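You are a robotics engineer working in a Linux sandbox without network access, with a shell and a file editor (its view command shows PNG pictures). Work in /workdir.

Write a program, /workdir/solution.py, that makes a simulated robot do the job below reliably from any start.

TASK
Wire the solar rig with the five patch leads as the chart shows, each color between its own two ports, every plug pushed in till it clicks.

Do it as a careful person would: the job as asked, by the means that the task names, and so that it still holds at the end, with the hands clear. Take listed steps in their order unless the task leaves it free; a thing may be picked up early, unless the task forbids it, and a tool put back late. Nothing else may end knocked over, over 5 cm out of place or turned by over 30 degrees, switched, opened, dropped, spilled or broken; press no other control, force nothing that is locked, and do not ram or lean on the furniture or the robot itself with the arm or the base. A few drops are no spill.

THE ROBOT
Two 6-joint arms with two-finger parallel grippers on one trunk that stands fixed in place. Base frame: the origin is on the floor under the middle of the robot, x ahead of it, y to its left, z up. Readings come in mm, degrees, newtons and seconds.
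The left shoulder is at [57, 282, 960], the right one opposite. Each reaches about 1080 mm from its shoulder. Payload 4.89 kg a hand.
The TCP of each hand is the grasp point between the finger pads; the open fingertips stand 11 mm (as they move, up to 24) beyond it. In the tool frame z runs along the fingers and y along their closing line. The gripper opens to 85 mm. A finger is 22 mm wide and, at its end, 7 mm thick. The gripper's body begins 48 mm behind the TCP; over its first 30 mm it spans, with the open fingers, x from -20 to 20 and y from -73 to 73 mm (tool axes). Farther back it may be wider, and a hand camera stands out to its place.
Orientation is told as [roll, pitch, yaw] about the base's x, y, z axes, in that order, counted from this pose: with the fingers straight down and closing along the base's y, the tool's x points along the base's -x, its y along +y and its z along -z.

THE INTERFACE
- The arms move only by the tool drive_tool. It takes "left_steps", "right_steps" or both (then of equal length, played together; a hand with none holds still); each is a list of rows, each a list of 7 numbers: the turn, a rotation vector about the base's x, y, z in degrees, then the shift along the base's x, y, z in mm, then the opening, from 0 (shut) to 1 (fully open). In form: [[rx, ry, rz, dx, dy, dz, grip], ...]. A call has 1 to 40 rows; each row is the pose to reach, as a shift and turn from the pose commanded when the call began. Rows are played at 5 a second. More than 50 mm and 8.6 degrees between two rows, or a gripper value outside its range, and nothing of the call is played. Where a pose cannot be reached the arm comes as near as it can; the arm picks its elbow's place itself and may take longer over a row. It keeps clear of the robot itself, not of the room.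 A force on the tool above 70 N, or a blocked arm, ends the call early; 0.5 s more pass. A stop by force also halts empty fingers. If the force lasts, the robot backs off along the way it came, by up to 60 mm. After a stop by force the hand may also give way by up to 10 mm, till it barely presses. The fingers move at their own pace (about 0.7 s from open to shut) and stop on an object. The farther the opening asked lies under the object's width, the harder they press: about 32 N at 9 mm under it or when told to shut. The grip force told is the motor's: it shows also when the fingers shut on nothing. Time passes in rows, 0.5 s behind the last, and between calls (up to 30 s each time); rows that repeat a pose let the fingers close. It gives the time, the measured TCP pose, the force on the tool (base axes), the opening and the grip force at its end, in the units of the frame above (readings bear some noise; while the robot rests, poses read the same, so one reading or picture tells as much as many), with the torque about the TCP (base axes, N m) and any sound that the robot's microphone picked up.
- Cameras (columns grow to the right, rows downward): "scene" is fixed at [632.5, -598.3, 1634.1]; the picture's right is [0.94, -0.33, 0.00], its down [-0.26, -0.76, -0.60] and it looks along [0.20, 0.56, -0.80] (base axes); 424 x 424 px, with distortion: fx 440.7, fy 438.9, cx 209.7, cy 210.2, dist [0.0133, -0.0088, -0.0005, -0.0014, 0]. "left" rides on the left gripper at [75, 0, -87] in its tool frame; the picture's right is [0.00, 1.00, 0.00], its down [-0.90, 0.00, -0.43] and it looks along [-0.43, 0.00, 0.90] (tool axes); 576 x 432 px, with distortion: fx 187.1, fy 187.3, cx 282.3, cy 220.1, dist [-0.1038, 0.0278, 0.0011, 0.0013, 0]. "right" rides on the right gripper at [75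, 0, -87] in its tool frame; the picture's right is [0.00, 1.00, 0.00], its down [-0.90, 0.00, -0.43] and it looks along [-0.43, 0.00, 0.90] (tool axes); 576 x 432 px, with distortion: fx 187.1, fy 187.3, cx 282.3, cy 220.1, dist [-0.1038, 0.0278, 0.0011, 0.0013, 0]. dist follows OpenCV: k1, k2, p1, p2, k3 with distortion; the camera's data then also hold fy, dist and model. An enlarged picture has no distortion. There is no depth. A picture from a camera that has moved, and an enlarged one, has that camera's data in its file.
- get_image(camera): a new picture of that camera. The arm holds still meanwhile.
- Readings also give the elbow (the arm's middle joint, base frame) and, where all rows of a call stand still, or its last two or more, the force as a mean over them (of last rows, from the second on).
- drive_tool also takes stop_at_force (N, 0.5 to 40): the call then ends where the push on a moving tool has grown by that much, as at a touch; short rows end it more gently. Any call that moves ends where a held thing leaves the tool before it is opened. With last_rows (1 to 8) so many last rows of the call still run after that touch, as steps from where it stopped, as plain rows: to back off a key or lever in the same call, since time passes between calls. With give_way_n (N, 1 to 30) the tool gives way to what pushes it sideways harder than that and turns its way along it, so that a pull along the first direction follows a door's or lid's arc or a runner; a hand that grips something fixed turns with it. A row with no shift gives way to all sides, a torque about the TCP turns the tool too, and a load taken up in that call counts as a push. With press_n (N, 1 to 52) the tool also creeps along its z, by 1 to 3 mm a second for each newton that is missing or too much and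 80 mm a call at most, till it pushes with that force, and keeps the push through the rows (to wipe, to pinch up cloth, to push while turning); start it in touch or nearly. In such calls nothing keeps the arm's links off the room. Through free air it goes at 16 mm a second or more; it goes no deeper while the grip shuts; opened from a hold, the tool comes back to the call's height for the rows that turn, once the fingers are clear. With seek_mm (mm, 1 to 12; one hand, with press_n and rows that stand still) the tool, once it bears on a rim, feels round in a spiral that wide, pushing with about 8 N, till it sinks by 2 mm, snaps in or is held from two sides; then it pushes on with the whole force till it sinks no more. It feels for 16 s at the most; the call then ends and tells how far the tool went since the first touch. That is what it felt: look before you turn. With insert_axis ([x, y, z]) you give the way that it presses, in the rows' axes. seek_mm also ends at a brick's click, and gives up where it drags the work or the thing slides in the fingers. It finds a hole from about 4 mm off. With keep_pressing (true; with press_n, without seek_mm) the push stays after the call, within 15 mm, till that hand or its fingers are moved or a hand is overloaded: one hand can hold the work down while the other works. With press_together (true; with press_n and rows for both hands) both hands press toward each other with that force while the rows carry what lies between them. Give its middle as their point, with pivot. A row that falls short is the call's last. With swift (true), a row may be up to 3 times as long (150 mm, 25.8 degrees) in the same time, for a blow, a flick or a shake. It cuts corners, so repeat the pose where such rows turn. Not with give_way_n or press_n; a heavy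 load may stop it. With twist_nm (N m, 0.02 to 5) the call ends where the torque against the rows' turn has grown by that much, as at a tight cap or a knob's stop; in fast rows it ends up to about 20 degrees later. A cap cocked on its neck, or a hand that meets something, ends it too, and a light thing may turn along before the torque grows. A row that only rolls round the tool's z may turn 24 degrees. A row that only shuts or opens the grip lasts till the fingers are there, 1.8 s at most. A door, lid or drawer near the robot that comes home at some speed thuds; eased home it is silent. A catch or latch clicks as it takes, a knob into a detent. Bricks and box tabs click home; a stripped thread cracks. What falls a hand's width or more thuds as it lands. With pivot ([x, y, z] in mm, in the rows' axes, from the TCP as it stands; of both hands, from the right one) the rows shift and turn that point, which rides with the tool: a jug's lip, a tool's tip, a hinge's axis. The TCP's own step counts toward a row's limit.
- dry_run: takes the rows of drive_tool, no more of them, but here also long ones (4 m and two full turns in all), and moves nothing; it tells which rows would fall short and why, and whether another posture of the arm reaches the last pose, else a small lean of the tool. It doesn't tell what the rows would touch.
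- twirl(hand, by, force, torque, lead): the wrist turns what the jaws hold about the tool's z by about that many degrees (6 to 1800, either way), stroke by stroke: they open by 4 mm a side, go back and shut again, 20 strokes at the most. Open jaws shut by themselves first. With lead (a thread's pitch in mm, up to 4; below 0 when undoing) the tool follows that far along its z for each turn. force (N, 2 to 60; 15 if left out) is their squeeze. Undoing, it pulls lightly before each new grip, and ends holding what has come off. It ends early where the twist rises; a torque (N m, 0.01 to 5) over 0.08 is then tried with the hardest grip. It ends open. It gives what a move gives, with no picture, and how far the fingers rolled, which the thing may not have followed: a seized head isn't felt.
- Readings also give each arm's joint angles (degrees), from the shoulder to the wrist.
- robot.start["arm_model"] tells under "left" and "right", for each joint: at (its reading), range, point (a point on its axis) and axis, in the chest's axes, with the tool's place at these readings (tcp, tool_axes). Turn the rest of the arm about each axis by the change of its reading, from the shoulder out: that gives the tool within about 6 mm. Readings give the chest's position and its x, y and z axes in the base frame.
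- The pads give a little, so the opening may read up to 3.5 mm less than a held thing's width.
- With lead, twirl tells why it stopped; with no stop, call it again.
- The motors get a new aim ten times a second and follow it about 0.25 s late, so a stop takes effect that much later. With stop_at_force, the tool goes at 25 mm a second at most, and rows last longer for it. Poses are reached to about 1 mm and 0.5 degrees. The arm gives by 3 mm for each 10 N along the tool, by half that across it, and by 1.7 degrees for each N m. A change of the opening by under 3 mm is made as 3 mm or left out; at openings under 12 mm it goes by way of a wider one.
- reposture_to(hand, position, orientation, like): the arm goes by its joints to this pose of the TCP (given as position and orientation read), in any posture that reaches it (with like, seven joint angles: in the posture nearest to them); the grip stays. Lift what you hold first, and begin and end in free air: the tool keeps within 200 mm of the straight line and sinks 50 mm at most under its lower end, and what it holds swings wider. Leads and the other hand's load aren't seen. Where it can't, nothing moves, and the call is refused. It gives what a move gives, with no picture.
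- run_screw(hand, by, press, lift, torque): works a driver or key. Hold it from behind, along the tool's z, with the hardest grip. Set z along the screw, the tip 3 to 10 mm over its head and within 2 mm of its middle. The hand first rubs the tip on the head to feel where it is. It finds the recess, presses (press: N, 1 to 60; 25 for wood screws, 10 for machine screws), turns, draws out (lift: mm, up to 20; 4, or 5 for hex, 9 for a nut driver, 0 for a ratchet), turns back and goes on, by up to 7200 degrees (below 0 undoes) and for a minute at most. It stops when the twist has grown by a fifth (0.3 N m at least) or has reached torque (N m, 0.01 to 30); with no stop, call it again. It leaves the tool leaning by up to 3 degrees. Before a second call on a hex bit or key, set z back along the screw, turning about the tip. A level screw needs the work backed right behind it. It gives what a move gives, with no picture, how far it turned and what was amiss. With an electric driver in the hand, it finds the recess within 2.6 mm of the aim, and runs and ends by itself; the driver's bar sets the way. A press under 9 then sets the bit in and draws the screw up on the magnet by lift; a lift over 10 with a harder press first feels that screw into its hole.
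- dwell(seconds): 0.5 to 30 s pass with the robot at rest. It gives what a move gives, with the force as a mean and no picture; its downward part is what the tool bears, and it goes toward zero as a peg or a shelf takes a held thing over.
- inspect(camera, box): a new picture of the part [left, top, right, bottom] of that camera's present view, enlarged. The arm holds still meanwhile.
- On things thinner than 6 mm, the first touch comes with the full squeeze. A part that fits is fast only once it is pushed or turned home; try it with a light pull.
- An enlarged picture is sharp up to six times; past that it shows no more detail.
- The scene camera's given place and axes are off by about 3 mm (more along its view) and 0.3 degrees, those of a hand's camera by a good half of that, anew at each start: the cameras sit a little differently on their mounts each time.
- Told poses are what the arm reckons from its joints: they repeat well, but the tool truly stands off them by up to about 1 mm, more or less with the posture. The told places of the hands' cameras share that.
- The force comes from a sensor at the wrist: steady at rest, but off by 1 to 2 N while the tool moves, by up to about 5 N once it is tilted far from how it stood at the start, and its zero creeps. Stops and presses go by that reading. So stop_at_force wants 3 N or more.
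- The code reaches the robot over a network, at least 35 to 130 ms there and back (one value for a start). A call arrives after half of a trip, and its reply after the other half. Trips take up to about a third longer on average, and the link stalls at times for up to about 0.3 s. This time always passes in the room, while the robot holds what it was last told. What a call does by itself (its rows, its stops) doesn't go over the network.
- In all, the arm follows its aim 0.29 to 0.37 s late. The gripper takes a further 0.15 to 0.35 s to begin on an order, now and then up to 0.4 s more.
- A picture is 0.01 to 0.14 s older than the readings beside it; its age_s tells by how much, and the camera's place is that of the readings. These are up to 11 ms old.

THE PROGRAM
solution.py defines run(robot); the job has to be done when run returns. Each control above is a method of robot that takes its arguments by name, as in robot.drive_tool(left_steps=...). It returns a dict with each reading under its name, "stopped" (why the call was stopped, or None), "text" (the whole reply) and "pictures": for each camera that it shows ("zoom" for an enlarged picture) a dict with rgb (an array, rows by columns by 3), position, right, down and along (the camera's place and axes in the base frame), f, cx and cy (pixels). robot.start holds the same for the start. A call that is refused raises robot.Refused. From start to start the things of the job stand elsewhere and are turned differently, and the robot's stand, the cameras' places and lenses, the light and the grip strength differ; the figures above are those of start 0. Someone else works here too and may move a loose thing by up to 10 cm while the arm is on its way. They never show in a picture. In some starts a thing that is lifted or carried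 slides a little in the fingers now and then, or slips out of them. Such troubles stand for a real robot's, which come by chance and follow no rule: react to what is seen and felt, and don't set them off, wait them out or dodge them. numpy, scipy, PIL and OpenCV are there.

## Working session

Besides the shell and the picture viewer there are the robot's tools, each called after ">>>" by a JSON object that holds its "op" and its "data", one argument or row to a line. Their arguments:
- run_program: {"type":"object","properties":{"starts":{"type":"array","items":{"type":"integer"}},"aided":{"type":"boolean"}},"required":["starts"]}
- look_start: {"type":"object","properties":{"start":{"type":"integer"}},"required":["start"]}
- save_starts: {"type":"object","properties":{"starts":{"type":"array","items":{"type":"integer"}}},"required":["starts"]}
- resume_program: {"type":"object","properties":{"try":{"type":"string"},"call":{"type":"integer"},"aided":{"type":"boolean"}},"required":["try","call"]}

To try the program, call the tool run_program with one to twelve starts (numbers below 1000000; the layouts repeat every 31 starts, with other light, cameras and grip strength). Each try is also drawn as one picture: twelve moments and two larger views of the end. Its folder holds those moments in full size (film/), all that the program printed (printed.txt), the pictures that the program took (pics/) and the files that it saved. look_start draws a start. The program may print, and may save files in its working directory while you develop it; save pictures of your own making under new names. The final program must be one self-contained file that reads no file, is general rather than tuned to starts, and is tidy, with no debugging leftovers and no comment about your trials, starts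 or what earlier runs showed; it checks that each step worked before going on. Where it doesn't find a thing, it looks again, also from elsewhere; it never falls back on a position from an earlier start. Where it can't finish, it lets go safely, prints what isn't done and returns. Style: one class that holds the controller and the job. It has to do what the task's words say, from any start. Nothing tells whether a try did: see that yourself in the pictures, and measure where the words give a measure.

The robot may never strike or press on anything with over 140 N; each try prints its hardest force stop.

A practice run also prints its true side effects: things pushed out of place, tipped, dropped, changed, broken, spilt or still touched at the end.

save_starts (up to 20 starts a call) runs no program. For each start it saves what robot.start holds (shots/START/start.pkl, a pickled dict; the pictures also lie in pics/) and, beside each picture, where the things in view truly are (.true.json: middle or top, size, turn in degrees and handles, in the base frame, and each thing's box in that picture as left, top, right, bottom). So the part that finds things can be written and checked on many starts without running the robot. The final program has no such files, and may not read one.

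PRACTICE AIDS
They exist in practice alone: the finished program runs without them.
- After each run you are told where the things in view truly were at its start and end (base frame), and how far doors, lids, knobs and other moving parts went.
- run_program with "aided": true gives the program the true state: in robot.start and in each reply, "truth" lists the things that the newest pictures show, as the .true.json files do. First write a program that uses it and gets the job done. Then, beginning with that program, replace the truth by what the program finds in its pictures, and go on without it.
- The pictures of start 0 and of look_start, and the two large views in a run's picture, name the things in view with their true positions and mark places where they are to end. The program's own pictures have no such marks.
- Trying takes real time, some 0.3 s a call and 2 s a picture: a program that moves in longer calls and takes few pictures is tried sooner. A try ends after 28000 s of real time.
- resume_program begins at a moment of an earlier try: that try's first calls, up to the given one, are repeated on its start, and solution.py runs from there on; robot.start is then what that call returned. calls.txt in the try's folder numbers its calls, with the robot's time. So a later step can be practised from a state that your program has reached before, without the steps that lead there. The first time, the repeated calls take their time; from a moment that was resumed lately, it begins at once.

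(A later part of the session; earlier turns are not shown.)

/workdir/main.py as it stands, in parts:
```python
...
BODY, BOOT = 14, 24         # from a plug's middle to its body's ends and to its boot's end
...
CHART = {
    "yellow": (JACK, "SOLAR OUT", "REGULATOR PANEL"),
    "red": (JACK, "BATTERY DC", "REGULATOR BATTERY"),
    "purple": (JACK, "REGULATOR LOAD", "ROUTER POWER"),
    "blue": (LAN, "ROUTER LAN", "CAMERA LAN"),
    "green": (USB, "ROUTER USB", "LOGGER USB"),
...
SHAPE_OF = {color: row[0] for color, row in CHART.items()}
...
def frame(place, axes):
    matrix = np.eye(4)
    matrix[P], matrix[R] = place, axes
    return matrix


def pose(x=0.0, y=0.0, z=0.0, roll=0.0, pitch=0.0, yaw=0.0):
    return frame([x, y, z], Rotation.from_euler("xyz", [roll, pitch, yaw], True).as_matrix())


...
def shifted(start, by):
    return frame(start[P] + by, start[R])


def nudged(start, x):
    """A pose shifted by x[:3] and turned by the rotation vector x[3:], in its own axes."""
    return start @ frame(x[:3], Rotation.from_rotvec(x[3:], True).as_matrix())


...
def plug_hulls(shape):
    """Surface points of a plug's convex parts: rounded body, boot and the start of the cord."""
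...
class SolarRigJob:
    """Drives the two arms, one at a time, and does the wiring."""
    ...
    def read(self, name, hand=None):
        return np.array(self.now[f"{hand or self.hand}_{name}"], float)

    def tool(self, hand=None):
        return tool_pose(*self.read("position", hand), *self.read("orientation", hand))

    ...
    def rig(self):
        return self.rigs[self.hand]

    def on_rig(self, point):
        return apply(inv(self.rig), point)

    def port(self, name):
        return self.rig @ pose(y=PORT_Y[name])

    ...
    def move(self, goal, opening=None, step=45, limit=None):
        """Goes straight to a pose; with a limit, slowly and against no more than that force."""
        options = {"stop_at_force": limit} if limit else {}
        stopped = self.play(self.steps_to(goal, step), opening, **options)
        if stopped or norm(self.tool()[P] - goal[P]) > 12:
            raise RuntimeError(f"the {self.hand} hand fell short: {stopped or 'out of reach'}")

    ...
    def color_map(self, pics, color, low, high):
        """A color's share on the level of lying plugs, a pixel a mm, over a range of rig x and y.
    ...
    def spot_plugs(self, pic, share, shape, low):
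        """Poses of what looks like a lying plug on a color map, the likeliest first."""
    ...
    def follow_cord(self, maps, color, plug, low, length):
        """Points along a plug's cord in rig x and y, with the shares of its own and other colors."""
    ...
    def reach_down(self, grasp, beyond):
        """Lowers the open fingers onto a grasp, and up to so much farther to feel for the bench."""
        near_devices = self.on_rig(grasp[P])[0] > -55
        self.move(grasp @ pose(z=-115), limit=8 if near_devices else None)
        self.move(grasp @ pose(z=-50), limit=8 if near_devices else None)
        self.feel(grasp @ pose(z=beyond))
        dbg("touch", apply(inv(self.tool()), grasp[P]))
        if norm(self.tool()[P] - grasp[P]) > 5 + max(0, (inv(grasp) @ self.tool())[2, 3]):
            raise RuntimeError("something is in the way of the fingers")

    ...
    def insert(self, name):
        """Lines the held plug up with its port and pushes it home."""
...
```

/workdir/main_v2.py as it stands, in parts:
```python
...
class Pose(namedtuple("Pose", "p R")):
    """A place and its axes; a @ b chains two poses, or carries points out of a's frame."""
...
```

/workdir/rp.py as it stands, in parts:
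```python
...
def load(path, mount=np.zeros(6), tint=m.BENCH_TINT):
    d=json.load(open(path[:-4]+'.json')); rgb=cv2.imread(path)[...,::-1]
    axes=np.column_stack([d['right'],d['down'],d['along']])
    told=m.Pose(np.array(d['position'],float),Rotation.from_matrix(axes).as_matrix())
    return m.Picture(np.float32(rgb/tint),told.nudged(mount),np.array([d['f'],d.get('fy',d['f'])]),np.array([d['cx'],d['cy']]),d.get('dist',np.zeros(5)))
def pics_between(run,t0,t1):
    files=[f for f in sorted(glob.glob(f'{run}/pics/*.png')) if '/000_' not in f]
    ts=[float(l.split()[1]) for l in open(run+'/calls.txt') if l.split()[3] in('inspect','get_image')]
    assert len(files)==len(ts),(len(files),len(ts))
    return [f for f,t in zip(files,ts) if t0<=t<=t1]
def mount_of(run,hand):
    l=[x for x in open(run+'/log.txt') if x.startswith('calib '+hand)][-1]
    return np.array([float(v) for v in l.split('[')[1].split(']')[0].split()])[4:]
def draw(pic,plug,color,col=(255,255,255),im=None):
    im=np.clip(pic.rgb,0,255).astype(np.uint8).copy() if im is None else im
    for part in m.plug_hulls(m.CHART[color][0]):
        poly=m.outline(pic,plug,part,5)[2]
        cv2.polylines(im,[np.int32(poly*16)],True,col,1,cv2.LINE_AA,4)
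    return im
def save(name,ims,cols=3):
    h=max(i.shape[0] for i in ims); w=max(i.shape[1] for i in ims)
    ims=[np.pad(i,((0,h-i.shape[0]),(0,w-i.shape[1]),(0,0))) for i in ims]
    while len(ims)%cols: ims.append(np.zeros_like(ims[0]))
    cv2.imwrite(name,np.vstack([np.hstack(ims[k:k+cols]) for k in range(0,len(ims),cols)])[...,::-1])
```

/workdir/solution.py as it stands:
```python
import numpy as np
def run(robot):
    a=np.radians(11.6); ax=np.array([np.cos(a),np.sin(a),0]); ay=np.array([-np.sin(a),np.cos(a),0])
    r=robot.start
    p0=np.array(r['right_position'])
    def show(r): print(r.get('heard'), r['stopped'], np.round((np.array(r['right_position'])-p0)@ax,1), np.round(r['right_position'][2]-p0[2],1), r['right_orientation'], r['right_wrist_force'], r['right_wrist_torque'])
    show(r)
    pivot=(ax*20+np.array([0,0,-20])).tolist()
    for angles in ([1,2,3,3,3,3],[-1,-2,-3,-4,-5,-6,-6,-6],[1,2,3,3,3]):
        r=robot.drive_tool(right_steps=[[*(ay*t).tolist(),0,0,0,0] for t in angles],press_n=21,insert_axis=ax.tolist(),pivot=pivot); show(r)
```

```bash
        if not 1 < self.read("width") < CORD + 3:
            raise RuntimeError(f"the {color} cord is not in the fingers")
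        self.move(self.tool() @ pose(z=-6))
        self.feel(shifted(self.tool(), self.rig[R] @ np.r_[65 * unit(onward - [0.4, 0]), 0]))
        self.let_go()

    # ---------------------------------------------------------------- plugging in

    def carry(self, goal):
        """Brings the held plug to a pose: away from the devices, then over the plugs that are in."""
        start, end = self.tool(), goal @ inv(self.held)
        top = max(end[2, 3], start[2, 3]) + 24
        ways = [shifted(end, Z * (top - end[2, 3])), end]
        too_near = self.on_rig((start @ self.held)[P])[0] + 48
        if too_near > 0:
            start = shifted(start, Z * 5 - self.rig[:3, 0] * too_near)
        ways.insert(0, shifted(start, Z * (top - start[2, 3])))
        for way in [start] * bool(too_near > 0) + ways:
            self.move(way, step=20, limit=12)
            self.check_grip()

    def sight_port(self, name):
        """Sees the port and the held plug in one picture; gives the port's pose.

        The plug's place in the fingers is taken anew if it has slid.
        """
        before = self.held_looks
        pic, looks = self.sight_held(before)
        slide, ray = looks[P] - before[P], unit(looks[P] - self.lenses[self.hand].pose[P])
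        slip = inv(before) @ looks
        if abs(slide @ ray) > 2.4 or abs(slide @ np.cross(ray, Y)) > 0.7 or abs(angles(slip)[1]) > 2.5:
            dbg("SLIP", slip[P], angles(slip)[1], slide @ ray, slide @ np.cross(ray, Y))
            self.held, self.held_looks = self.held @ slip, looks
        self.held[1, 3] = looks[1, 3]
        fingertips = apply(inv(self.held), Z * FINGER)
        if not -9 < fingertips[0] < 2 or fingertips[2] > 2.5:
            raise RuntimeError(f"the {self.holding} plug has slid too far in the fingers")
        port = self.port(name)
        spot = find_port(pic, port, SHAPE_OF[self.holding], 4)
        dbg("sight", None if spot is None else apply(inv(port), spot), "tips", fingertips)
        return port if spot is None else frame(spot, port[R])

    def press(self, port, force, rock=0.0, rows=12):
        """Pushes toward a port; rocking up and down about its mouth frees a plug that is canted."""
        turns = rock * np.sin(np.linspace(0, 2 * np.pi, rows + 1)[1:])
        steps = [[*(port[:3, 1] * turn), 0, 0, 0] for turn in turns]
        options = {"pivot": (port[P] - self.tool()[P]).tolist()} if rock else {}
        self.play(steps, press_n=force, insert_axis=port[:3, 0].tolist(), **options)

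    def ease(self, port):
        """Takes the push off."""
        push = -self.read("wrist_force") @ port[:3, 0]
        self.play([[0, 0, 0, *(-port[:3, 0] * max(push - 3, 0) / ARM_STIFFNESS)]])

    def push_home(self, port):
        """Pushes the held plug in, harder as needed; tells whether it has clicked."""
        self.clicked = False
        for force, rock in ((21, 0), (25, 3), (31, 3), (38, 4), (45, 4)):
            self.press(port, force, rock, 20 if rock else 14)
            depth = (inv(port) @ self.tool() @ self.held)[0, 3] + BODY + SHAPE_OF[self.holding].tip
            dbg("press", force, self.clicked, depth, (inv(port) @ self.tool() @ self.held)[1:3, 3], self.read("wrist_force") @ port[R], self.read("width"))
            if self.clicked or depth < 2.5:
                break
        if not self.clicked:
            self.ease(port)
        if self.clicked:
            self.press(port, min(force, 28), rows=5)
            dbg("bottom", (inv(port) @ self.tool() @ self.held)[0, 3] + BODY)
            self.ease(port)
        return self.clicked

    def insert(self, name):
        """Lines the held plug up with its port and pushes it home."""
        mouth = -BODY - SHAPE_OF[self.holding].tip
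        self.carry(self.port(name) @ pose(mouth - 17))
        for rise in (0, 1.2, -1.2):
            port = self.sight_port(name)
            self.settle(port @ pose(mouth - 3, 0, rise) @ inv(self.held))
            if self.push_home(port):
                self.seated.add(name)
                return
            self.move(shifted(self.tool(), port[:3, 0] * (mouth - 17 - self.on_rig((self.tool() @ self.held)[P])[0])), step=10)
            self.check_grip()
        raise RuntimeError(f"the plug did not go into {name}")

    def let_go(self):
        self.set_opening(SHAPE_OF[self.holding].width + 10)
        self.holding = None
        self.move(self.tool() @ pose(z=-60), step=20)

    def recover(self):
        """Lays down what the hand holds and lifts the hand clear."""
        x, _, z = self.on_rig(self.tool()[P])
        if self.holding and self.read("width") > 2 and z > 0:
            self.feel(shifted(self.tool(), self.rig[:3, 0] * min(-90 - x, 0)))
            self.feel(shifted(self.tool(), -Z * (z + 14)))
        if self.holding:
            self.let_go()
        elif z < 70:
            self.move(self.tool() @ pose(z=-60), step=20)

    # ---------------------------------------------------------------- checking

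    def sight_in_port(self, name):
        """The pose of the plug in a port, or None if there is none of the right color."""
        color, home = COLOR_OF[name], self.port(name) @ pose(-BODY)
        pic = self.zoom(apply(home, -X * 6), 5)
        fits = [fit_plug(pic, color, home @ pose(-out), [3, 1, 0.1, 1, 1, 1]) for out in (0, 5)]
        plug, agreement = max(fits, key=lambda fit: fit[1])
        dbg("check", name, (inv(home) @ plug)[P], angles(inv(home) @ plug), agreement)
        return plug if agreement > 0.45 and abs((inv(home) @ plug)[1, 3]) < 4 else None

    def reseat(self, name, plug):
        """Grips a plug that sticks out of its port and pushes it home."""
        color = COLOR_OF[name]
        self.set_opening(SHAPE_OF[color].width + 9)
        self.reach_down(self.grasp_on(plug @ pose(-1), SHAPE_OF[color]), 0)
        self.grip(plug, color)
        if self.push_home(self.port(name)):
            self.seated.add(name)
        self.let_go()

    def check_ports(self):
        """Looks at every port and pushes home what sticks out; tells whether all ten were in."""
        all_in = True
        for hand in sorted(SIDES, key=lambda hand: hand != self.hand):
            self.use(hand)
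            for y in (100 * SIDES[hand], 290 * SIDES[hand]):
                for name in (name for name in PORT_Y if abs(PORT_Y[name] - y) <= 60):
                    view = self.view_of_ports(y, -8)
                    if norm(self.offset(view)) > 5:
                        self.travel(view, 85)
                    plug = self.sight_in_port(name)
                    gap = None if plug is None else -self.on_rig(plug[P])[0] - BODY
                    if gap is not None and gap < 2 and name in self.seated:
                        continue
                    all_in = False
                    dbg("NOT IN", name, gap)
                    if gap is None:
                        self.seated.discard(name)
                    elif self.setbacks[name] < MAX_SETBACKS:
                        self.setbacks[name] += 1
                        self.attempt(self.reseat, name, plug)
        return all_in

    # ---------------------------------------------------------------- the job

    def pick_hand(self, plug, name):
        """A hand that reaches plug and port, else just the plug; the working one if it is as good."""
        shape = SHAPE_OF[COLOR_OF[name]]
        middle = (plug[1, 3] + self.port(name)[1, 3]) / 2 + 30 * SIDES[self.hand]
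        hands = sorted(SIDES, key=lambda hand: -SIDES[hand] * middle)
        way = [shifted(self.grasp_on(end, shape), Z * z)
               for end in (plug, self.port(name)) for z in (60, 0, 60)]
        able = (hand for goals in (way, way[:3]) for hand in hands if self.reaches(hand, goals))
        return next(able, hands[0])

    def wire(self, job):
        self.use(self.pick_hand(job.plug, job.port))
        dbg("==", job.port, self.hand, self.now["clock"])
        self.take(job.plug, COLOR_OF[job.port])
        self.insert(job.port)
        self.let_go()

    def attempt(self, step, *args):
        """Runs a step; if it fails, leaves the hand empty and clear.  Tells whether it worked."""
        try:
            step(*args)
            return True
        except (RuntimeError, self.robot.Refused) as trouble:
            print(f"Setback: {trouble}")
            dbg("HITCH", self.now["clock"], trouble)
            if step != self.recover and self.hand in self.rigs:
                self.attempt(self.recover)
            return False

    def wire_loose_plugs(self):
        while len(self.seated) < len(PORT_Y):
            jobs = self.find_jobs()
            if not jobs:
                return
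            job = self.choose(jobs)
            if self.setbacks[job.port] % 3 == 2:
                self.attempt(self.draw_out, job.plug, COLOR_OF[job.port])
            elif self.attempt(self.wire, job):
                continue
            self.setbacks[job.port] += 1

    def wire_rig(self):
        for _ in range(4):
            self.attempt(self.wire_loose_plugs)
            if self.check_ports():
                return

    def run(self):
        if self.attempt(self.survey):
            self.attempt(self.wire_rig)
        self.attempt(self.park)
        missing = [name for name in PORT_Y if name not in self.seated]
        print("Not done: no plug clicked into " + ", ".join(missing) if missing else "All ten plugs are in.")


def run(robot):
    SolarRigJob(robot).run()
EOF
python3 - <<'EOF'
s=open('/workdir/main.py').read()
s=s.replace('''            scores = sum(sign * sample(pic, soft[color], places + apply(pose(yaw=yaw), points))
                         for color in probes for sign, points in zip((1, -1), probes[color][:1]))
''','')
open('/workdir/main.py','w').write(s)
EOF
cd /workdir && python3 -c "import main; print(main.tool_pose().round(2))" && python3 -m pyflakes main.py; wc -l main.py
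```

```text
[[-1.  0.  0.  0.]
 [ 0.  1.  0.  0.]
 [-0.  0. -1.  0.]
 [ 0.  0.  0.  1.]]
921 main.py
python3.13: No module named pyflakes
```

```bash
cd /workdir && python3 - <<'EOF'
s=open('main.py').read()
s=s.replace('''        if norm(self.tool()[P] - grasp[P]) > 5 + max(0, (inv(grasp) @ self.tool())[2, 3]):
''','''        if (inv(grasp) @ self.tool())[2, 3] < -5:
''')
s=s.replace('''        start, end = self.tool(), goal @ inv(self.held)
        top = max(end[2, 3], start[2, 3]) + 24
        ways = [shifted(end, Z * (top - end[2, 3])), end]
        too_near = self.on_rig((start @ self.held)[P])[0] + 48
        if too_near > 0:
            start = shifted(start, Z * 5 - self.rig[:3, 0] * too_near)
        ways.insert(0, shifted(start, Z * (top - start[2, 3])))
        for way in [start] * bool(too_near > 0) + ways:
            self.move(way, step=20, limit=12)
''','''        too_near = self.plug_in_hand(self.rig)[0] + 48
        if too_near > 0:
            self.move(shifted(self.tool(), Z * 5 - self.rig[:3, 0] * too_near), step=20, limit=12)
        start, end = self.tool(), goal @ inv(self.held)
        above = shifted(end, Z * 24)
        for way in (shifted(start, Z * (above[2, 3] - start[2, 3])), above, end):
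            self.move(way, step=20, limit=12)
''')
s=s.replace('''    def carry(self, goal):''','''    def plug_in_hand(self, origin):
        """Where the held plug's middle is in a frame."""
        return (inv(origin) @ self.tool() @ self.held)[P]

    def carry(self, goal):''')
s=s.replace("depth = (inv(port) @ self.tool() @ self.held)[0, 3] + BODY","depth = self.plug_in_hand(port)[0] + BODY")
s=s.replace('''            self.move(shifted(self.tool(), port[:3, 0] * (mouth - 17 - self.on_rig((self.tool() @ self.held)[P])[0])), step=10)
''','''            back = mouth - 17 - self.plug_in_hand(port)[0]
            self.move(shifted(self.tool(), port[:3, 0] * back), step=10)
''')
open('main.py','w').write(s)
r=open('rp.py').read()
r=r.replace("told=m.Pose(np.array(d['position'],float),Rotation","told=m.frame(np.array(d['position'],float),Rotation").replace("told.nudged(mount)","m.nudged(told,mount)").replace("m.plug_hulls(m.CHART[color][0]):","m.plug_hulls(m.CHART[color][0])[:2]:")
r+='''
def fake(run,hand):
    j=m.SolarRigJob.__new__(m.SolarRigJob); j.hand=hand; j.seated=set()
    l=[x for x in open(run+'/log.txt') if x.startswith('calib '+hand)][-1]
    p=[float(v) for v in l.split('[')[2].split(']')[0].split()]; yaw=float(l.split(']')[2].split()[0])
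    j.rigs={hand:m.pose(*p,yaw=yaw)}
    return j
'''
open('rp.py','w').write(r)
EOF
python3 - <<'EOF'
import sys,time; sys.path.insert(0,'/workdir')
from rp import *
m.dbg=lambda *a:None
run='runs/011_start11'
L=[l.split() for l in open(run+'/log.txt') if l.startswith('==')]
ims=[]
for k in (0,3,5,7):
    t=float(L[k][-1]); hand='right' if k in(0,7) else 'left'
    Ps=pics_between(run,t-9,t+0.6)[-2:]
    pics=[load(p,mount_of(run,hand)) for p in Ps]
    j=fake(run,hand); j.seated={' '.join(l[1:-2]) for l in L[:k]}
    low,high=np.array([-340,-600]),np.array([50,600])
    t0=time.time()
    maps={c:j.color_map(pics,c,low,high) for c in m.CHART}
    cols={'yellow':(255,220,0),'red':(255,0,0),'purple':(170,60,255),'blue':(0,90,255),'green':(0,200,60)}
    im=np.uint8(np.clip(sum(maps[c][...,None]*cols[c] for c in cols),0,255)).copy()
    for c in cols:
        for p in j.spot_plugs(pics[0],maps[c],m.SHAPE_OF[c],low):
            path,own,oth=j.follow_cord(maps,c,p,low,170)
            for q,o in zip(path,oth): cv2.circle(im,tuple(np.int32(q-low).tolist()),1 if o<0.5 else 3,(255,255,255),-1)
    print(time.time()-t0)
    ims.append(np.ascontiguousarray(im.transpose(1,0,2)[::-1,::-1]))
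save('v/a.png',ims,1)
EOF
```

```text
3.998591661453247
3.5102484226226807
3.312851667404175
2.920356273651123
```

View /workdir/v/a.png

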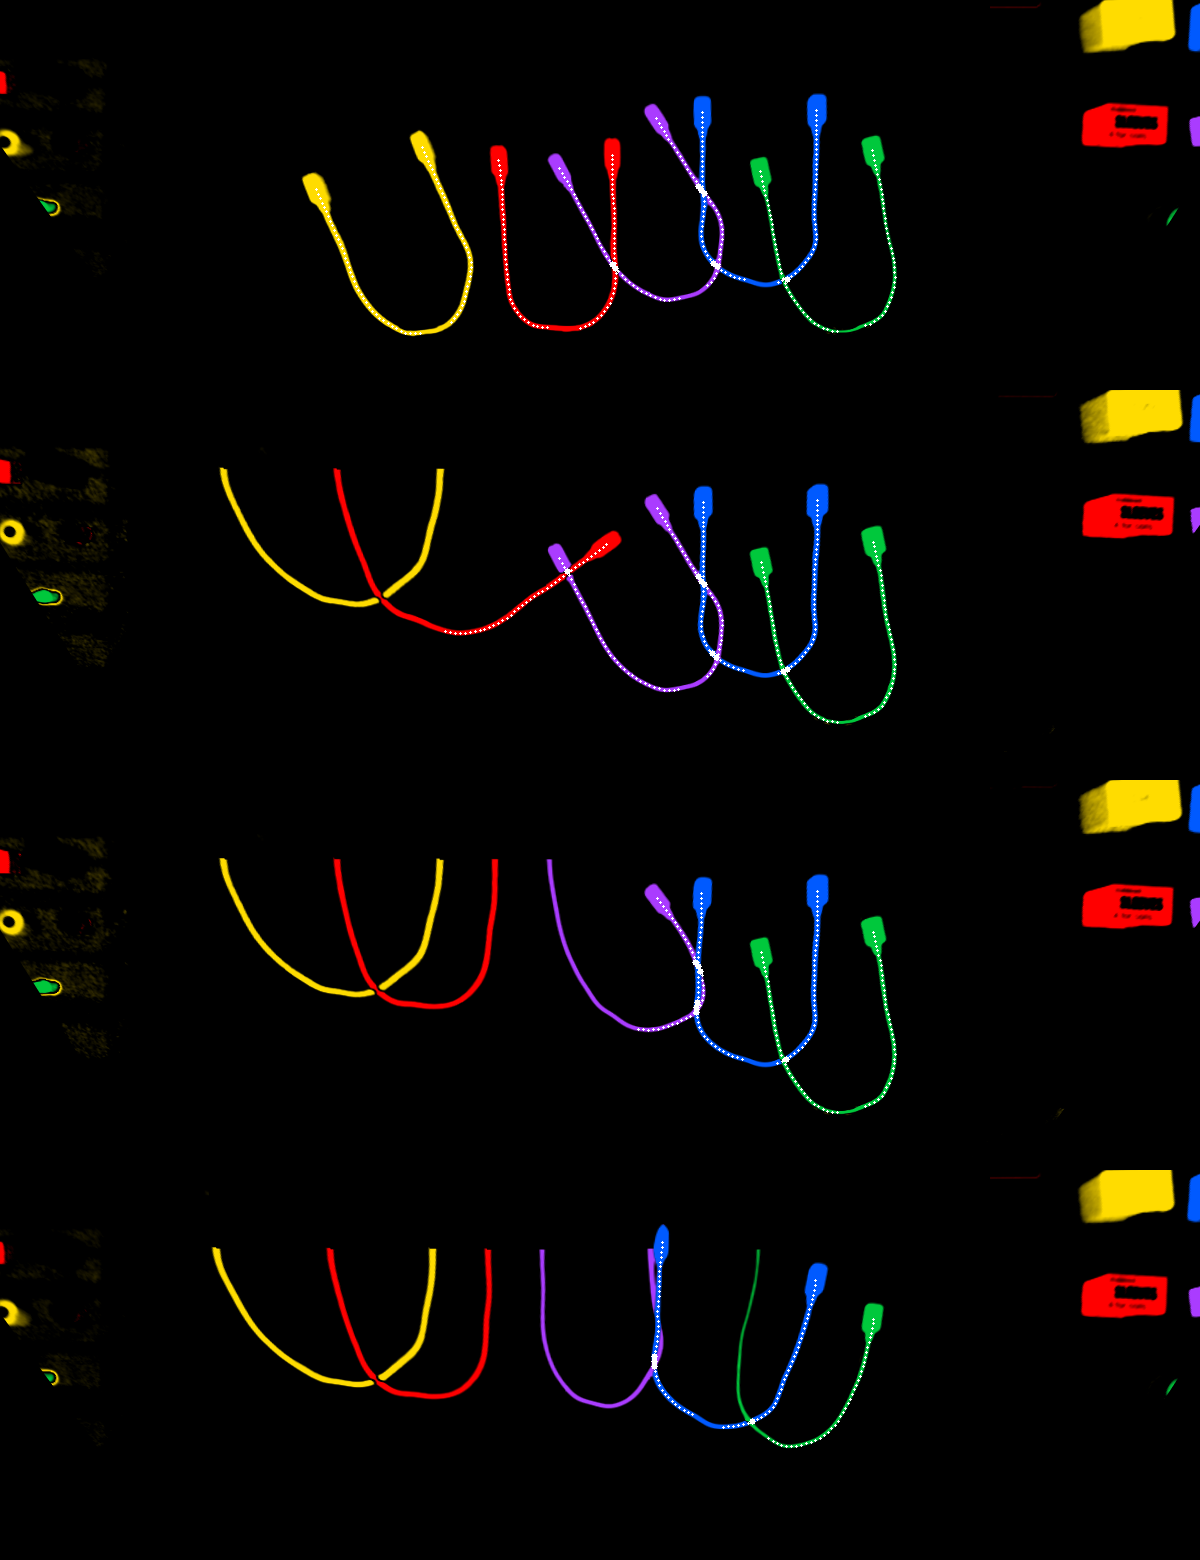

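```bash
cd /workdir && cp main.py solution.py && cat > stats.py <<'EOF'
import sys,glob,re,numpy as np
def nums(s): return [float(x) for x in re.findall(r'-?\d+\.?\d*(?:e-?\d+)?', s)]
A={k:[] for k in ('close','low','held','check','bottom','touch')}
for d in sorted(glob.glob(sys.argv[1])):
    L=open(d+'/log.txt').read().splitlines()
    cur=None; forces=[]; notes=[]
    for l in L:
        k=l.split()[0]
        if k=='==': cur=l[3:]
        if k in A: A[k].append(nums(l))
        if k=='press' and 'True' in l: forces.append(int(nums(l)[0]))
        if k=='press' and 'False' in l and nums(l)[1]<2.5: notes.append(f'{cur}: MISS {l}')
        if k=='sight' and 'None' in l: notes.append(f'{cur}: port unseen')
        if k in('HITCH','SLIP','NOT','draw','cord') or ('heard' in l and 'snap None' not in l): notes.append(f'{cur}: {l.strip()[:150]}')
    print(d[5:], 'grip', [nums(l)[1] for l in L if l.startswith('width')][:1], forces)
    for n in notes: print('    ',n)
np.set_printoptions(suppress=True,linewidth=150)
if len(sys.argv)>2:
  for k,v in A.items():
    if v: print(k,len(v)); print(np.round(np.percentile(np.array(v)[:,(3 if k=='close' else 0):],[0,5,50,95,100],axis=0),2).T.tolist())
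EOF
```

```text
(no output)
```

>>> {"op": "run_program", "data": {
  "starts": [10,11,15,18,20,21]
}}

```text
start 10: the program ran to its end; ended at 483 s after 337 calls; force stops 0; side effects: none; picture: runs/014_start10/film.png
truly, at the start (base frame, mm): yellow patch lead middle [584.0, 254.0, 744.0]; yellow patch plug middle [696.0, 303.0, 746.0], turned -94.0 degrees; yellow patch plug middle [688.0, 189.0, 746.0], turned -94.0 degrees; red patch lead middle [643.0, 178.0, 743.0]; red patch plug middle [749.0, 241.0, 746.0], turned -87.0 degrees; red patch plug middle [754.0, 127.0, 746.0], turned -87.0 degrees; purple patch lead middle [728.0, 1.0, 743.0]; purple patch plug middle [828.0, 72.0, 746.0], turned -83.0 degrees; purple patch plug middle [842.0, -41.0, 746.0], turned -83.0 degrees; blue patch lead middle [678.0, -116.0, 743.0]; blue patch plug middle [726.0, -2.0, 747.0], turned -50.0 degrees; blue patch plug middle [800.0, -89.0, 746.0], turned -50.0 degrees; green patch lead middle [694.0, -321.0, 742.0]; green patch plug middle [790.0, -245.0, 745.0], turned -79.0 degrees; green patch plug middle [811.0, -357.0, 745.0], turned -79.0 degrees; black jack insert middle [687.0, 515.0, 758.0], turned -78.0 degrees
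truly, at the end (base frame, mm): yellow patch lead middle [723.0, 266.0, 760.0]; yellow patch plug middle [801.0, 383.0, 776.0], turned -78.0 degrees; yellow patch plug middle [841.0, 187.0, 776.0], turned -79.0 degrees; red patch lead middle [734.0, 187.0, 758.0]; red patch plug middle [822.0, 280.0, 776.0], turned -78.0 degrees; red patch plug middle [851.0, 138.0, 776.0], turned -78.0 degrees; purple patch lead middle [766.0, 19.0, 758.0]; purple patch plug middle [861.0, 89.0, 776.0], turned -78.0 degrees; purple patch plug middle [881.0, -9.0, 776.0], turned -78.0 degrees; blue patch lead middle [803.0, -150.0, 758.0]; blue patch plug middle [893.0, -57.0, 776.0], turned -79.0 degrees; blue patch plug middle [922.0, -199.0, 776.0], turned -79.0 degrees; green patch lead middle [824.0, -224.0, 758.0]; green patch plug middle [901.0, -106.0, 776.0], turned -78.0 degrees; green patch plug middle [941.0, -303.0, 776.0], turned -79.0 degrees; brass panel nut middle [558.0, 578.0, 765.0], turned -78.0 degrees
All ten plugs are in.

start 11: the program ran to its end; ended at 557 s after 394 calls; force stops 0; side effects: none; picture: runs/014_start11/film.png
truly, at the start (base frame, mm): yellow patch lead middle [595.0, 151.0, 743.0]; yellow patch plug middle [656.0, 257.0, 746.0], turned -57.0 degrees; yellow patch plug middle [717.0, 161.0, 746.0], turned -57.0 degrees; red patch lead middle [629.0, 4.0, 744.0]; red patch plug middle [719.0, 84.0, 746.0], turned -75.0 degrees; red patch plug middle [748.0, -26.0, 746.0], turned -78.0 degrees; purple patch lead middle [678.0, -91.0, 744.0]; purple patch plug middle [724.0, 23.0, 746.0], turned -51.0 degrees; purple patch plug middle [792.0, -62.0, 746.0], turned -46.0 degrees; blue patch lead middle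 [714.0, -184.0, 744.0]; blue patch plug middle [809.0, -105.0, 747.0], turned -78.0 degrees; blue patch plug middle [834.0, -217.0, 746.0], turned -78.0 degrees; green patch lead middle [684.0, -271.0, 744.0]; green patch plug middle [761.0, -175.0, 745.0], turned -66.0 degrees; green patch plug middle [804.0, -281.0, 745.0], turned -66.0 degrees; brass panel nut middle [534.0, 484.0, 765.0], turned -78.0 degrees
truly, at the end (base frame, mm): yellow patch lead middle [689.0, 230.0, 758.0]; yellow patch plug middle [765.0, 348.0, 776.0], turned -78.0 degrees; yellow patch plug middle [805.0, 152.0, 776.0], turned -78.0 degrees; red patch lead middle [698.0, 152.0, 758.0]; red patch plug middle [786.0, 245.0, 776.0], turned -78.0 degrees; red patch plug middle [815.0, 103.0, 776.0], turned -79.0 degrees; purple patch lead middle [752.0, -46.0, 762.0]; purple patch plug middle [825.0, 54.0, 776.0], turned -78.0 degrees; purple patch plug middle [845.0, -43.0, 776.0], turned -80.0 degrees; blue patch lead middle [768.0, -180.0, 756.0]; blue patch plug middle [857.0, -92.0, 776.0], turned -78.0 degrees; blue patch plug middle [886.0, -235.0, 776.0], turned -79.0 degrees; green patch lead middle [788.0, -260.0, 760.0]; green patch plug middle [865.0, -142.0, 776.0], turned -77.0 degrees; green patch plug middle [906.0, -338.0, 776.0], turned -79.0 degrees; brass panel nut middle [522.0, 543.0, 765.0], turned -78.0 degrees
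Setback: the blue plug is not where it was seen
Setback: the blue plug is not where it was seen
Setback: the right hand fell short: stopped in row 3 (right hand): the force on the tool changed by as much as was asked; the commanded pose now lies on the row's line, as far along as the tool got
All ten plugs are in.

start 15: the program ran to its end; ended at 518 s after 376 calls; force stops 0; side effects: none; picture: runs/014_start15/film.png
truly, at the start (base frame, mm): yellow patch lead middle [675.0, 430.0, 743.0]; yellow patch plug middle [792.0, 467.0, 746.0], turned -101.0 degrees; yellow patch plug middle [770.0, 355.0, 746.0], turned -101.0 degrees; red patch lead middle [674.0, 187.0, 743.0]; red patch plug middle [780.0, 248.0, 746.0], turned -88.0 degrees; red patch plug middle [784.0, 134.0, 746.0], turned -88.0 degrees; purple patch lead middle [718.0, 9.0, 743.0]; purple patch plug middle [812.0, 87.0, 746.0], turned -78.0 degrees; purple patch plug middle [835.0, -25.0, 746.0], turned -78.0 degrees; blue patch lead middle [722.0, -170.0, 743.0]; blue patch plug middle [810.0, -82.0, 746.0], turned -72.0 degrees; blue patch plug middle [844.0, -191.0, 746.0], turned -72.0 degrees; green patch lead middle [771.0, -340.0, 743.0]; green patch plug middle [854.0, -251.0, 745.0], turned -71.0 degrees; green patch plug middle [892.0, -358.0, 745.0], turned -71.0 degrees; black jack insert middle [687.0, 515.0, 758.0], turned -78.0 degrees
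truly, at the end (base frame, mm): yellow patch lead middle [724.0, 264.0, 760.0]; yellow patch plug middle [801.0, 383.0, 776.0], turned -79.0 degrees; yellow patch plug middle [841.0, 187.0, 776.0], turned -79.0 degrees; red patch lead middle [734.0, 189.0, 757.0]; red patch plug middle [822.0, 280.0, 776.0], turned -78.0 degrees; red patch plug middle [851.0, 138.0, 776.0], turned -79.0 degrees; purple patch lead middle [766.0, 20.0, 759.0]; purple patch plug middle [861.0, 89.0, 776.0], turned -78.0 degrees; purple patch plug middle [881.0, -9.0, 776.0], turned -78.0 degrees; blue patch lead middle [803.0, -148.0, 758.0]; blue patch plug middle [893.0, -57.0, 776.0], turned -78.0 degrees; blue patch plug middle [922.0, -199.0, 776.0], turned -78.0 degrees; green patch lead middle [823.0, -224.0, 761.0]; green patch plug middle [901.0, -107.0, 776.0], turned -78.0 degrees; green patch plug middle [941.0, -302.0, 776.0], turned -79.0 degrees; brass panel nut middle [558.0, 578.0, 765.0], turned -78.0 degrees
Setback: something is in the way of the fingers
Setback: something is in the way of the fingers
All ten plugs are in.

start 18: the program ran to its end; ended at 479 s after 337 calls; force stops 0; side effects: none; picture: runs/014_start18/film.png
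truly, at the start (base frame, mm): yellow patch lead middle [593.0, 406.0, 743.0]; yellow patch plug middle [713.0, 429.0, 746.0], turned -107.0 degrees; yellow patch plug middle [680.0, 320.0, 746.0], turned -107.0 degrees; red patch lead middle [654.0, 200.0, 744.0]; red patch plug middle [737.0, 290.0, 746.0], turned -70.0 degrees; red patch plug middle [775.0, 183.0, 746.0], turned -70.0 degrees; purple patch lead middle [619.0, 126.0, 743.0]; purple patch plug middle [716.0, 201.0, 746.0], turned -80.0 degrees; purple patch plug middle [735.0, 88.0, 746.0], turned -80.0 degrees; blue patch lead middle [719.0, -125.0, 743.0]; blue patch plug middle [813.0, -44.0, 746.0], turned -76.0 degrees; blue patch plug middle [840.0, -154.0, 746.0], turned -76.0 degrees; green patch lead middle [706.0, -314.0, 743.0]; green patch plug middle [789.0, -224.0, 745.0], turned -71.0 degrees; green patch plug middle [827.0, -332.0, 745.0], turned -71.0 degrees
truly, at the end (base frame, mm): yellow patch lead middle [688.0, 301.0, 758.0]; yellow patch plug middle [765.0, 418.0, 776.0], turned -78.0 degrees; yellow patch plug middle [805.0, 223.0, 776.0], turned -79.0 degrees; red patch lead middle [710.0, 200.0, 759.0]; red patch plug middle [786.0, 316.0, 776.0], turned -78.0 degrees; red patch plug middle [815.0, 174.0, 776.0], turned -78.0 degrees; purple patch lead middle [731.0, 67.0, 759.0]; purple patch plug middle [826.0, 125.0, 776.0], turned -78.0 degrees; purple patch plug middle [846.0, 27.0, 776.0], turned -78.0 degrees; blue patch lead middle [767.0, -113.0, 758.0]; blue patch plug middle [857.0, -22.0, 776.0], turned -78.0 degrees; blue patch plug middle [886.0, -164.0, 776.0], turned -79.0 degrees; green patch lead middle [788.0, -188.0, 760.0]; green patch plug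 middle [865.0, -71.0, 776.0], turned -78.0 degrees; green patch plug middle [906.0, -267.0, 776.0], turned -78.0 degrees; brass panel nut middle [534.0, 555.0, 765.0], turned -78.0 degrees
All ten plugs are in.

start 20: the program ran to its end; ended at 525 s after 378 calls; force stops 0; side effects: none; picture: runs/014_start20/film.png
truly, at the start (base frame, mm): yellow patch lead middle [639.0, 440.0, 743.0]; yellow patch plug middle [751.0, 490.0, 746.0], turned -94.0 degrees; yellow patch plug middle [743.0, 376.0, 746.0], turned -94.0 degrees; red patch lead middle [636.0, 273.0, 743.0]; red patch plug middle [756.0, 300.0, 746.0], turned -105.0 degrees; red patch plug middle [726.0, 190.0, 746.0], turned -105.0 degrees; purple patch lead middle [634.0, 28.0, 743.0]; purple patch plug middle [726.0, 107.0, 746.0], turned -77.0 degrees; purple patch plug middle [752.0, -4.0, 746.0], turned -77.0 degrees; blue patch lead middle [715.0, -112.0, 743.0]; blue patch plug middle [811.0, -34.0, 746.0], turned -78.0 degrees; blue patch plug middle [834.0, -146.0, 746.0], turned -78.0 degrees; green patch lead middle [753.0, -299.0, 743.0]; green patch plug middle [844.0, -217.0, 745.0], turned -76.0 degrees; green patch plug middle [872.0, -328.0, 745.0], turned -76.0 degrees; black jack insert middle [652.0, 550.0, 758.0], turned -78.0 degrees
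truly, at the end (base frame, mm): yellow patch lead middle [688.0, 300.0, 760.0]; yellow patch plug middle [765.0, 419.0, 776.0], turned -78.0 degrees; yellow patch plug middle [805.0, 223.0, 776.0], turned -79.0 degrees; red patch lead middle [698.0, 224.0, 757.0]; red patch plug middle [786.0, 316.0, 776.0], turned -78.0 degrees; red patch plug middle [815.0, 174.0, 776.0], turned -79.0 degrees; purple patch lead middle [731.0, 56.0, 759.0]; purple patch plug middle [826.0, 125.0, 776.0], turned -78.0 degrees; purple patch plug middle [846.0, 27.0, 776.0], turned -78.0 degrees; blue patch lead middle [767.0, -112.0, 758.0]; blue patch plug middle [857.0, -22.0, 776.0], turned -79.0 degrees; blue patch plug middle [886.0, -164.0, 776.0], turned -78.0 degrees; green patch lead middle [788.0, -189.0, 760.0]; green patch plug middle [865.0, -71.0, 776.0], turned -78.0 degrees; green patch plug middle [906.0, -267.0, 776.0], turned -79.0 degrees; brass panel nut middle [534.0, 555.0, 765.0], turned -78.0 degrees
Setback: something is in the way of the fingers
Setback: something is in the way of the fingers
All ten plugs are in.

start 21: the program ran to its end; ended at 479 s after 340 calls; force stops 0; side effects: none; picture: runs/014_start21/film.png
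truly, at the start (base frame, mm): yellow patch lead middle [632.0, 201.0, 744.0]; yellow patch plug middle [719.0, 284.0, 746.0], turned -73.0 degrees; yellow patch plug middle [753.0, 175.0, 746.0], turned -77.0 degrees; red patch lead middle [686.0, 166.0, 743.0]; red patch plug middle [780.0, 243.0, 746.0], turned -78.0 degrees; red patch plug middle [803.0, 132.0, 746.0], turned -79.0 degrees; purple patch lead middle [677.0, -12.0, 743.0]; purple patch plug middle [752.0, 85.0, 746.0], turned -65.0 degrees; purple patch plug middle [799.0, -19.0, 746.0], turned -65.0 degrees; blue patch lead middle [679.0, -88.0, 744.0]; blue patch plug middle [750.0, 13.0, 746.0], turned -63.0 degrees; blue patch plug middle [803.0, -88.0, 746.0], turned -63.0 degrees; green patch lead middle [752.0, -350.0, 743.0]; green patch plug middle [805.0, -240.0, 745.0], turned -54.0 degrees; green patch plug middle [872.0, -331.0, 745.0], turned -54.0 degrees; black jack insert middle [687.0, 515.0, 758.0], turned -78.0 degrees
truly, at the end (base frame, mm): yellow patch lead middle [724.0, 265.0, 760.0]; yellow patch plug middle [801.0, 383.0, 776.0], turned -78.0 degrees; yellow patch plug middle [841.0, 187.0, 776.0], turned -79.0 degrees; red patch lead middle [733.0, 192.0, 757.0]; red patch plug middle [822.0, 280.0, 776.0], turned -78.0 degrees; red patch plug middle [851.0, 138.0, 776.0], turned -78.0 degrees; purple patch lead middle [767.0, 19.0, 758.0]; purple patch plug middle [861.0, 89.0, 776.0], turned -78.0 degrees; purple patch plug middle [881.0, -9.0, 776.0], turned -78.0 degrees; blue patch lead middle [803.0, -150.0, 758.0]; blue patch plug middle [893.0, -57.0, 776.0], turned -78.0 degrees; blue patch plug middle [922.0, -199.0, 776.0], turned -79.0 degrees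; green patch lead middle [824.0, -224.0, 758.0]; green patch plug middle [901.0, -106.0, 776.0], turned -78.0 degrees; green patch plug middle [941.0, -303.0, 776.0], turned -79.0 degrees; brass panel nut middle [558.0, 578.0, 765.0], turned -78.0 degrees
All ten plugs are in.
```

```bash
cd /workdir && python3 stats.py 'runs/014_*' 1
```

```text
014_start10 grip [37.0] [21, 21, 21, 21, 21, 25, 21, 21, 21, 21]
     ROUTER LAN right 380.4: SLIP [-0.8  0.2 -0.5] -0.37 -0.28 -0.88
014_start11 grip [40.7] [21, 21, 21, 21, 21, 21, 21, 25, 21, 21]
     LOGGER USB right 236.6: SLIP [ 0.2 -0.1 -1.5] -4.02 1.19 -0.93
     ROUTER LAN right 437.1: HITCH 442.1 the blue plug is not where it was seen
     ROUTER LAN right 447.4: HITCH 450.8 the blue plug is not where it was seen
     ROUTER LAN right 447.4: draw 31 [-160.7 -102.4] [-0.3 -0.9] 34.24
     ROUTER LAN right 447.4: cord 3.2
     ROUTER LAN right 477.4: heard/stopped 495.0 None stopped in row 3 (right hand): the force on the tool changed by as much as was asked; the commanded pose now lies on the row'
     ROUTER LAN right 477.4: HITCH 495.0 the right hand fell short: stopped in row 3 (right hand): the force on the tool changed by as much as was asked; the commanded pose now li
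014_start15 grip [37.5] [21, 21, 21, 25, 21, 21, 21, 21, 21, 21]
     SOLAR OUT left 224.0: HITCH 238.9 something is in the way of the fingers
     SOLAR OUT left 244.9: HITCH 261.9 something is in the way of the fingers
     SOLAR OUT left 244.9: draw 13 [-63.4 361.2] [-0.8 -0.6] 123.83
     SOLAR OUT left 244.9: cord 3.1
014_start18 grip [53.8] [21, 21, 21, 21, 21, 21, 31, 21, 21, 25]
     REGULATOR LOAD left 423.4: SLIP [ 0.5 -0.2 -1.7] -3.0 1.54 -0.9
014_start20 grip [41.8] [21, 21, 21, 21, 21, 21, 21, 25, 21, 21]
     SOLAR OUT left 219.3: HITCH 234.8 something is in the way of the fingers
     SOLAR OUT left 240.0: HITCH 255.6 something is in the way of the fingers
     SOLAR OUT left 240.0: draw 13 [-63.2 364.9] [-0.8 -0.6] 128.07
     SOLAR OUT left 240.0: cord 3.2
014_start21 grip [39.0] [25, 25, 25, 21, 21, 21, 25, 21, 21, 21]
close 66
[[-3.7, -0.55, 0.0, 0.68, 4.5], [-2.0, -1.48, -0.5, 0.6, 2.1], [-37.6, -30.35, 13.65, 55.0, 69.3], [0.45, 0.94, 1.0, 1.0, 1.0]]
low 61
[[-1.3, -1.2, -0.3, 0.5, 4.2], [-4.7, -0.5, 0.2, 0.8, 1.6], [-0.4, -0.3, 1.4, 2.4, 2.5], [-0.5, -0.4, -0.1, 0.4, 0.9], [-0.5, -0.3, 0.1, 1.6, 5.3], [-37.4, -31.4, 11.7, 50.3, 69.2], [0.52, 0.72, 1.0, 1.0, 1.0]]
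held 121
[[-0.8, -0.4, 0.4, 1.3, 2.5], [-1.1, -0.5, 0.1, 1.1, 1.5], [-1.7, -1.0, -0.3, 0.5, 0.7], [-4.02, -1.07, -0.41, 0.38, 3.01], [0.53, 0.72, 0.9, 0.97, 0.99]]
check 60
[[0.0, 0.2, 0.5, 0.91, 1.4], [-0.5, -0.4, 0.1, 0.52, 1.0], [0.0, 0.0, -0.0, 0.0, 0.0], [-1.2, -0.9, 0.0, 0.6, 1.1], [-0.4, -0.3, 0.15, 1.0, 1.2], [-1.9, -0.6, -0.1, 0.5, 1.1], [0.73, 0.79, 0.96, 1.0, 1.0]]
bottom 60
[[-1.46, -0.39, 0.48, 1.16, 2.43]]
touch 68
[[-1.4, -0.53, 0.1, 0.7, 0.9], [-0.8, -0.6, 0.1, 0.8, 1.1], [-4.6, -2.53, -0.7, 12.74, 26.7]]
```

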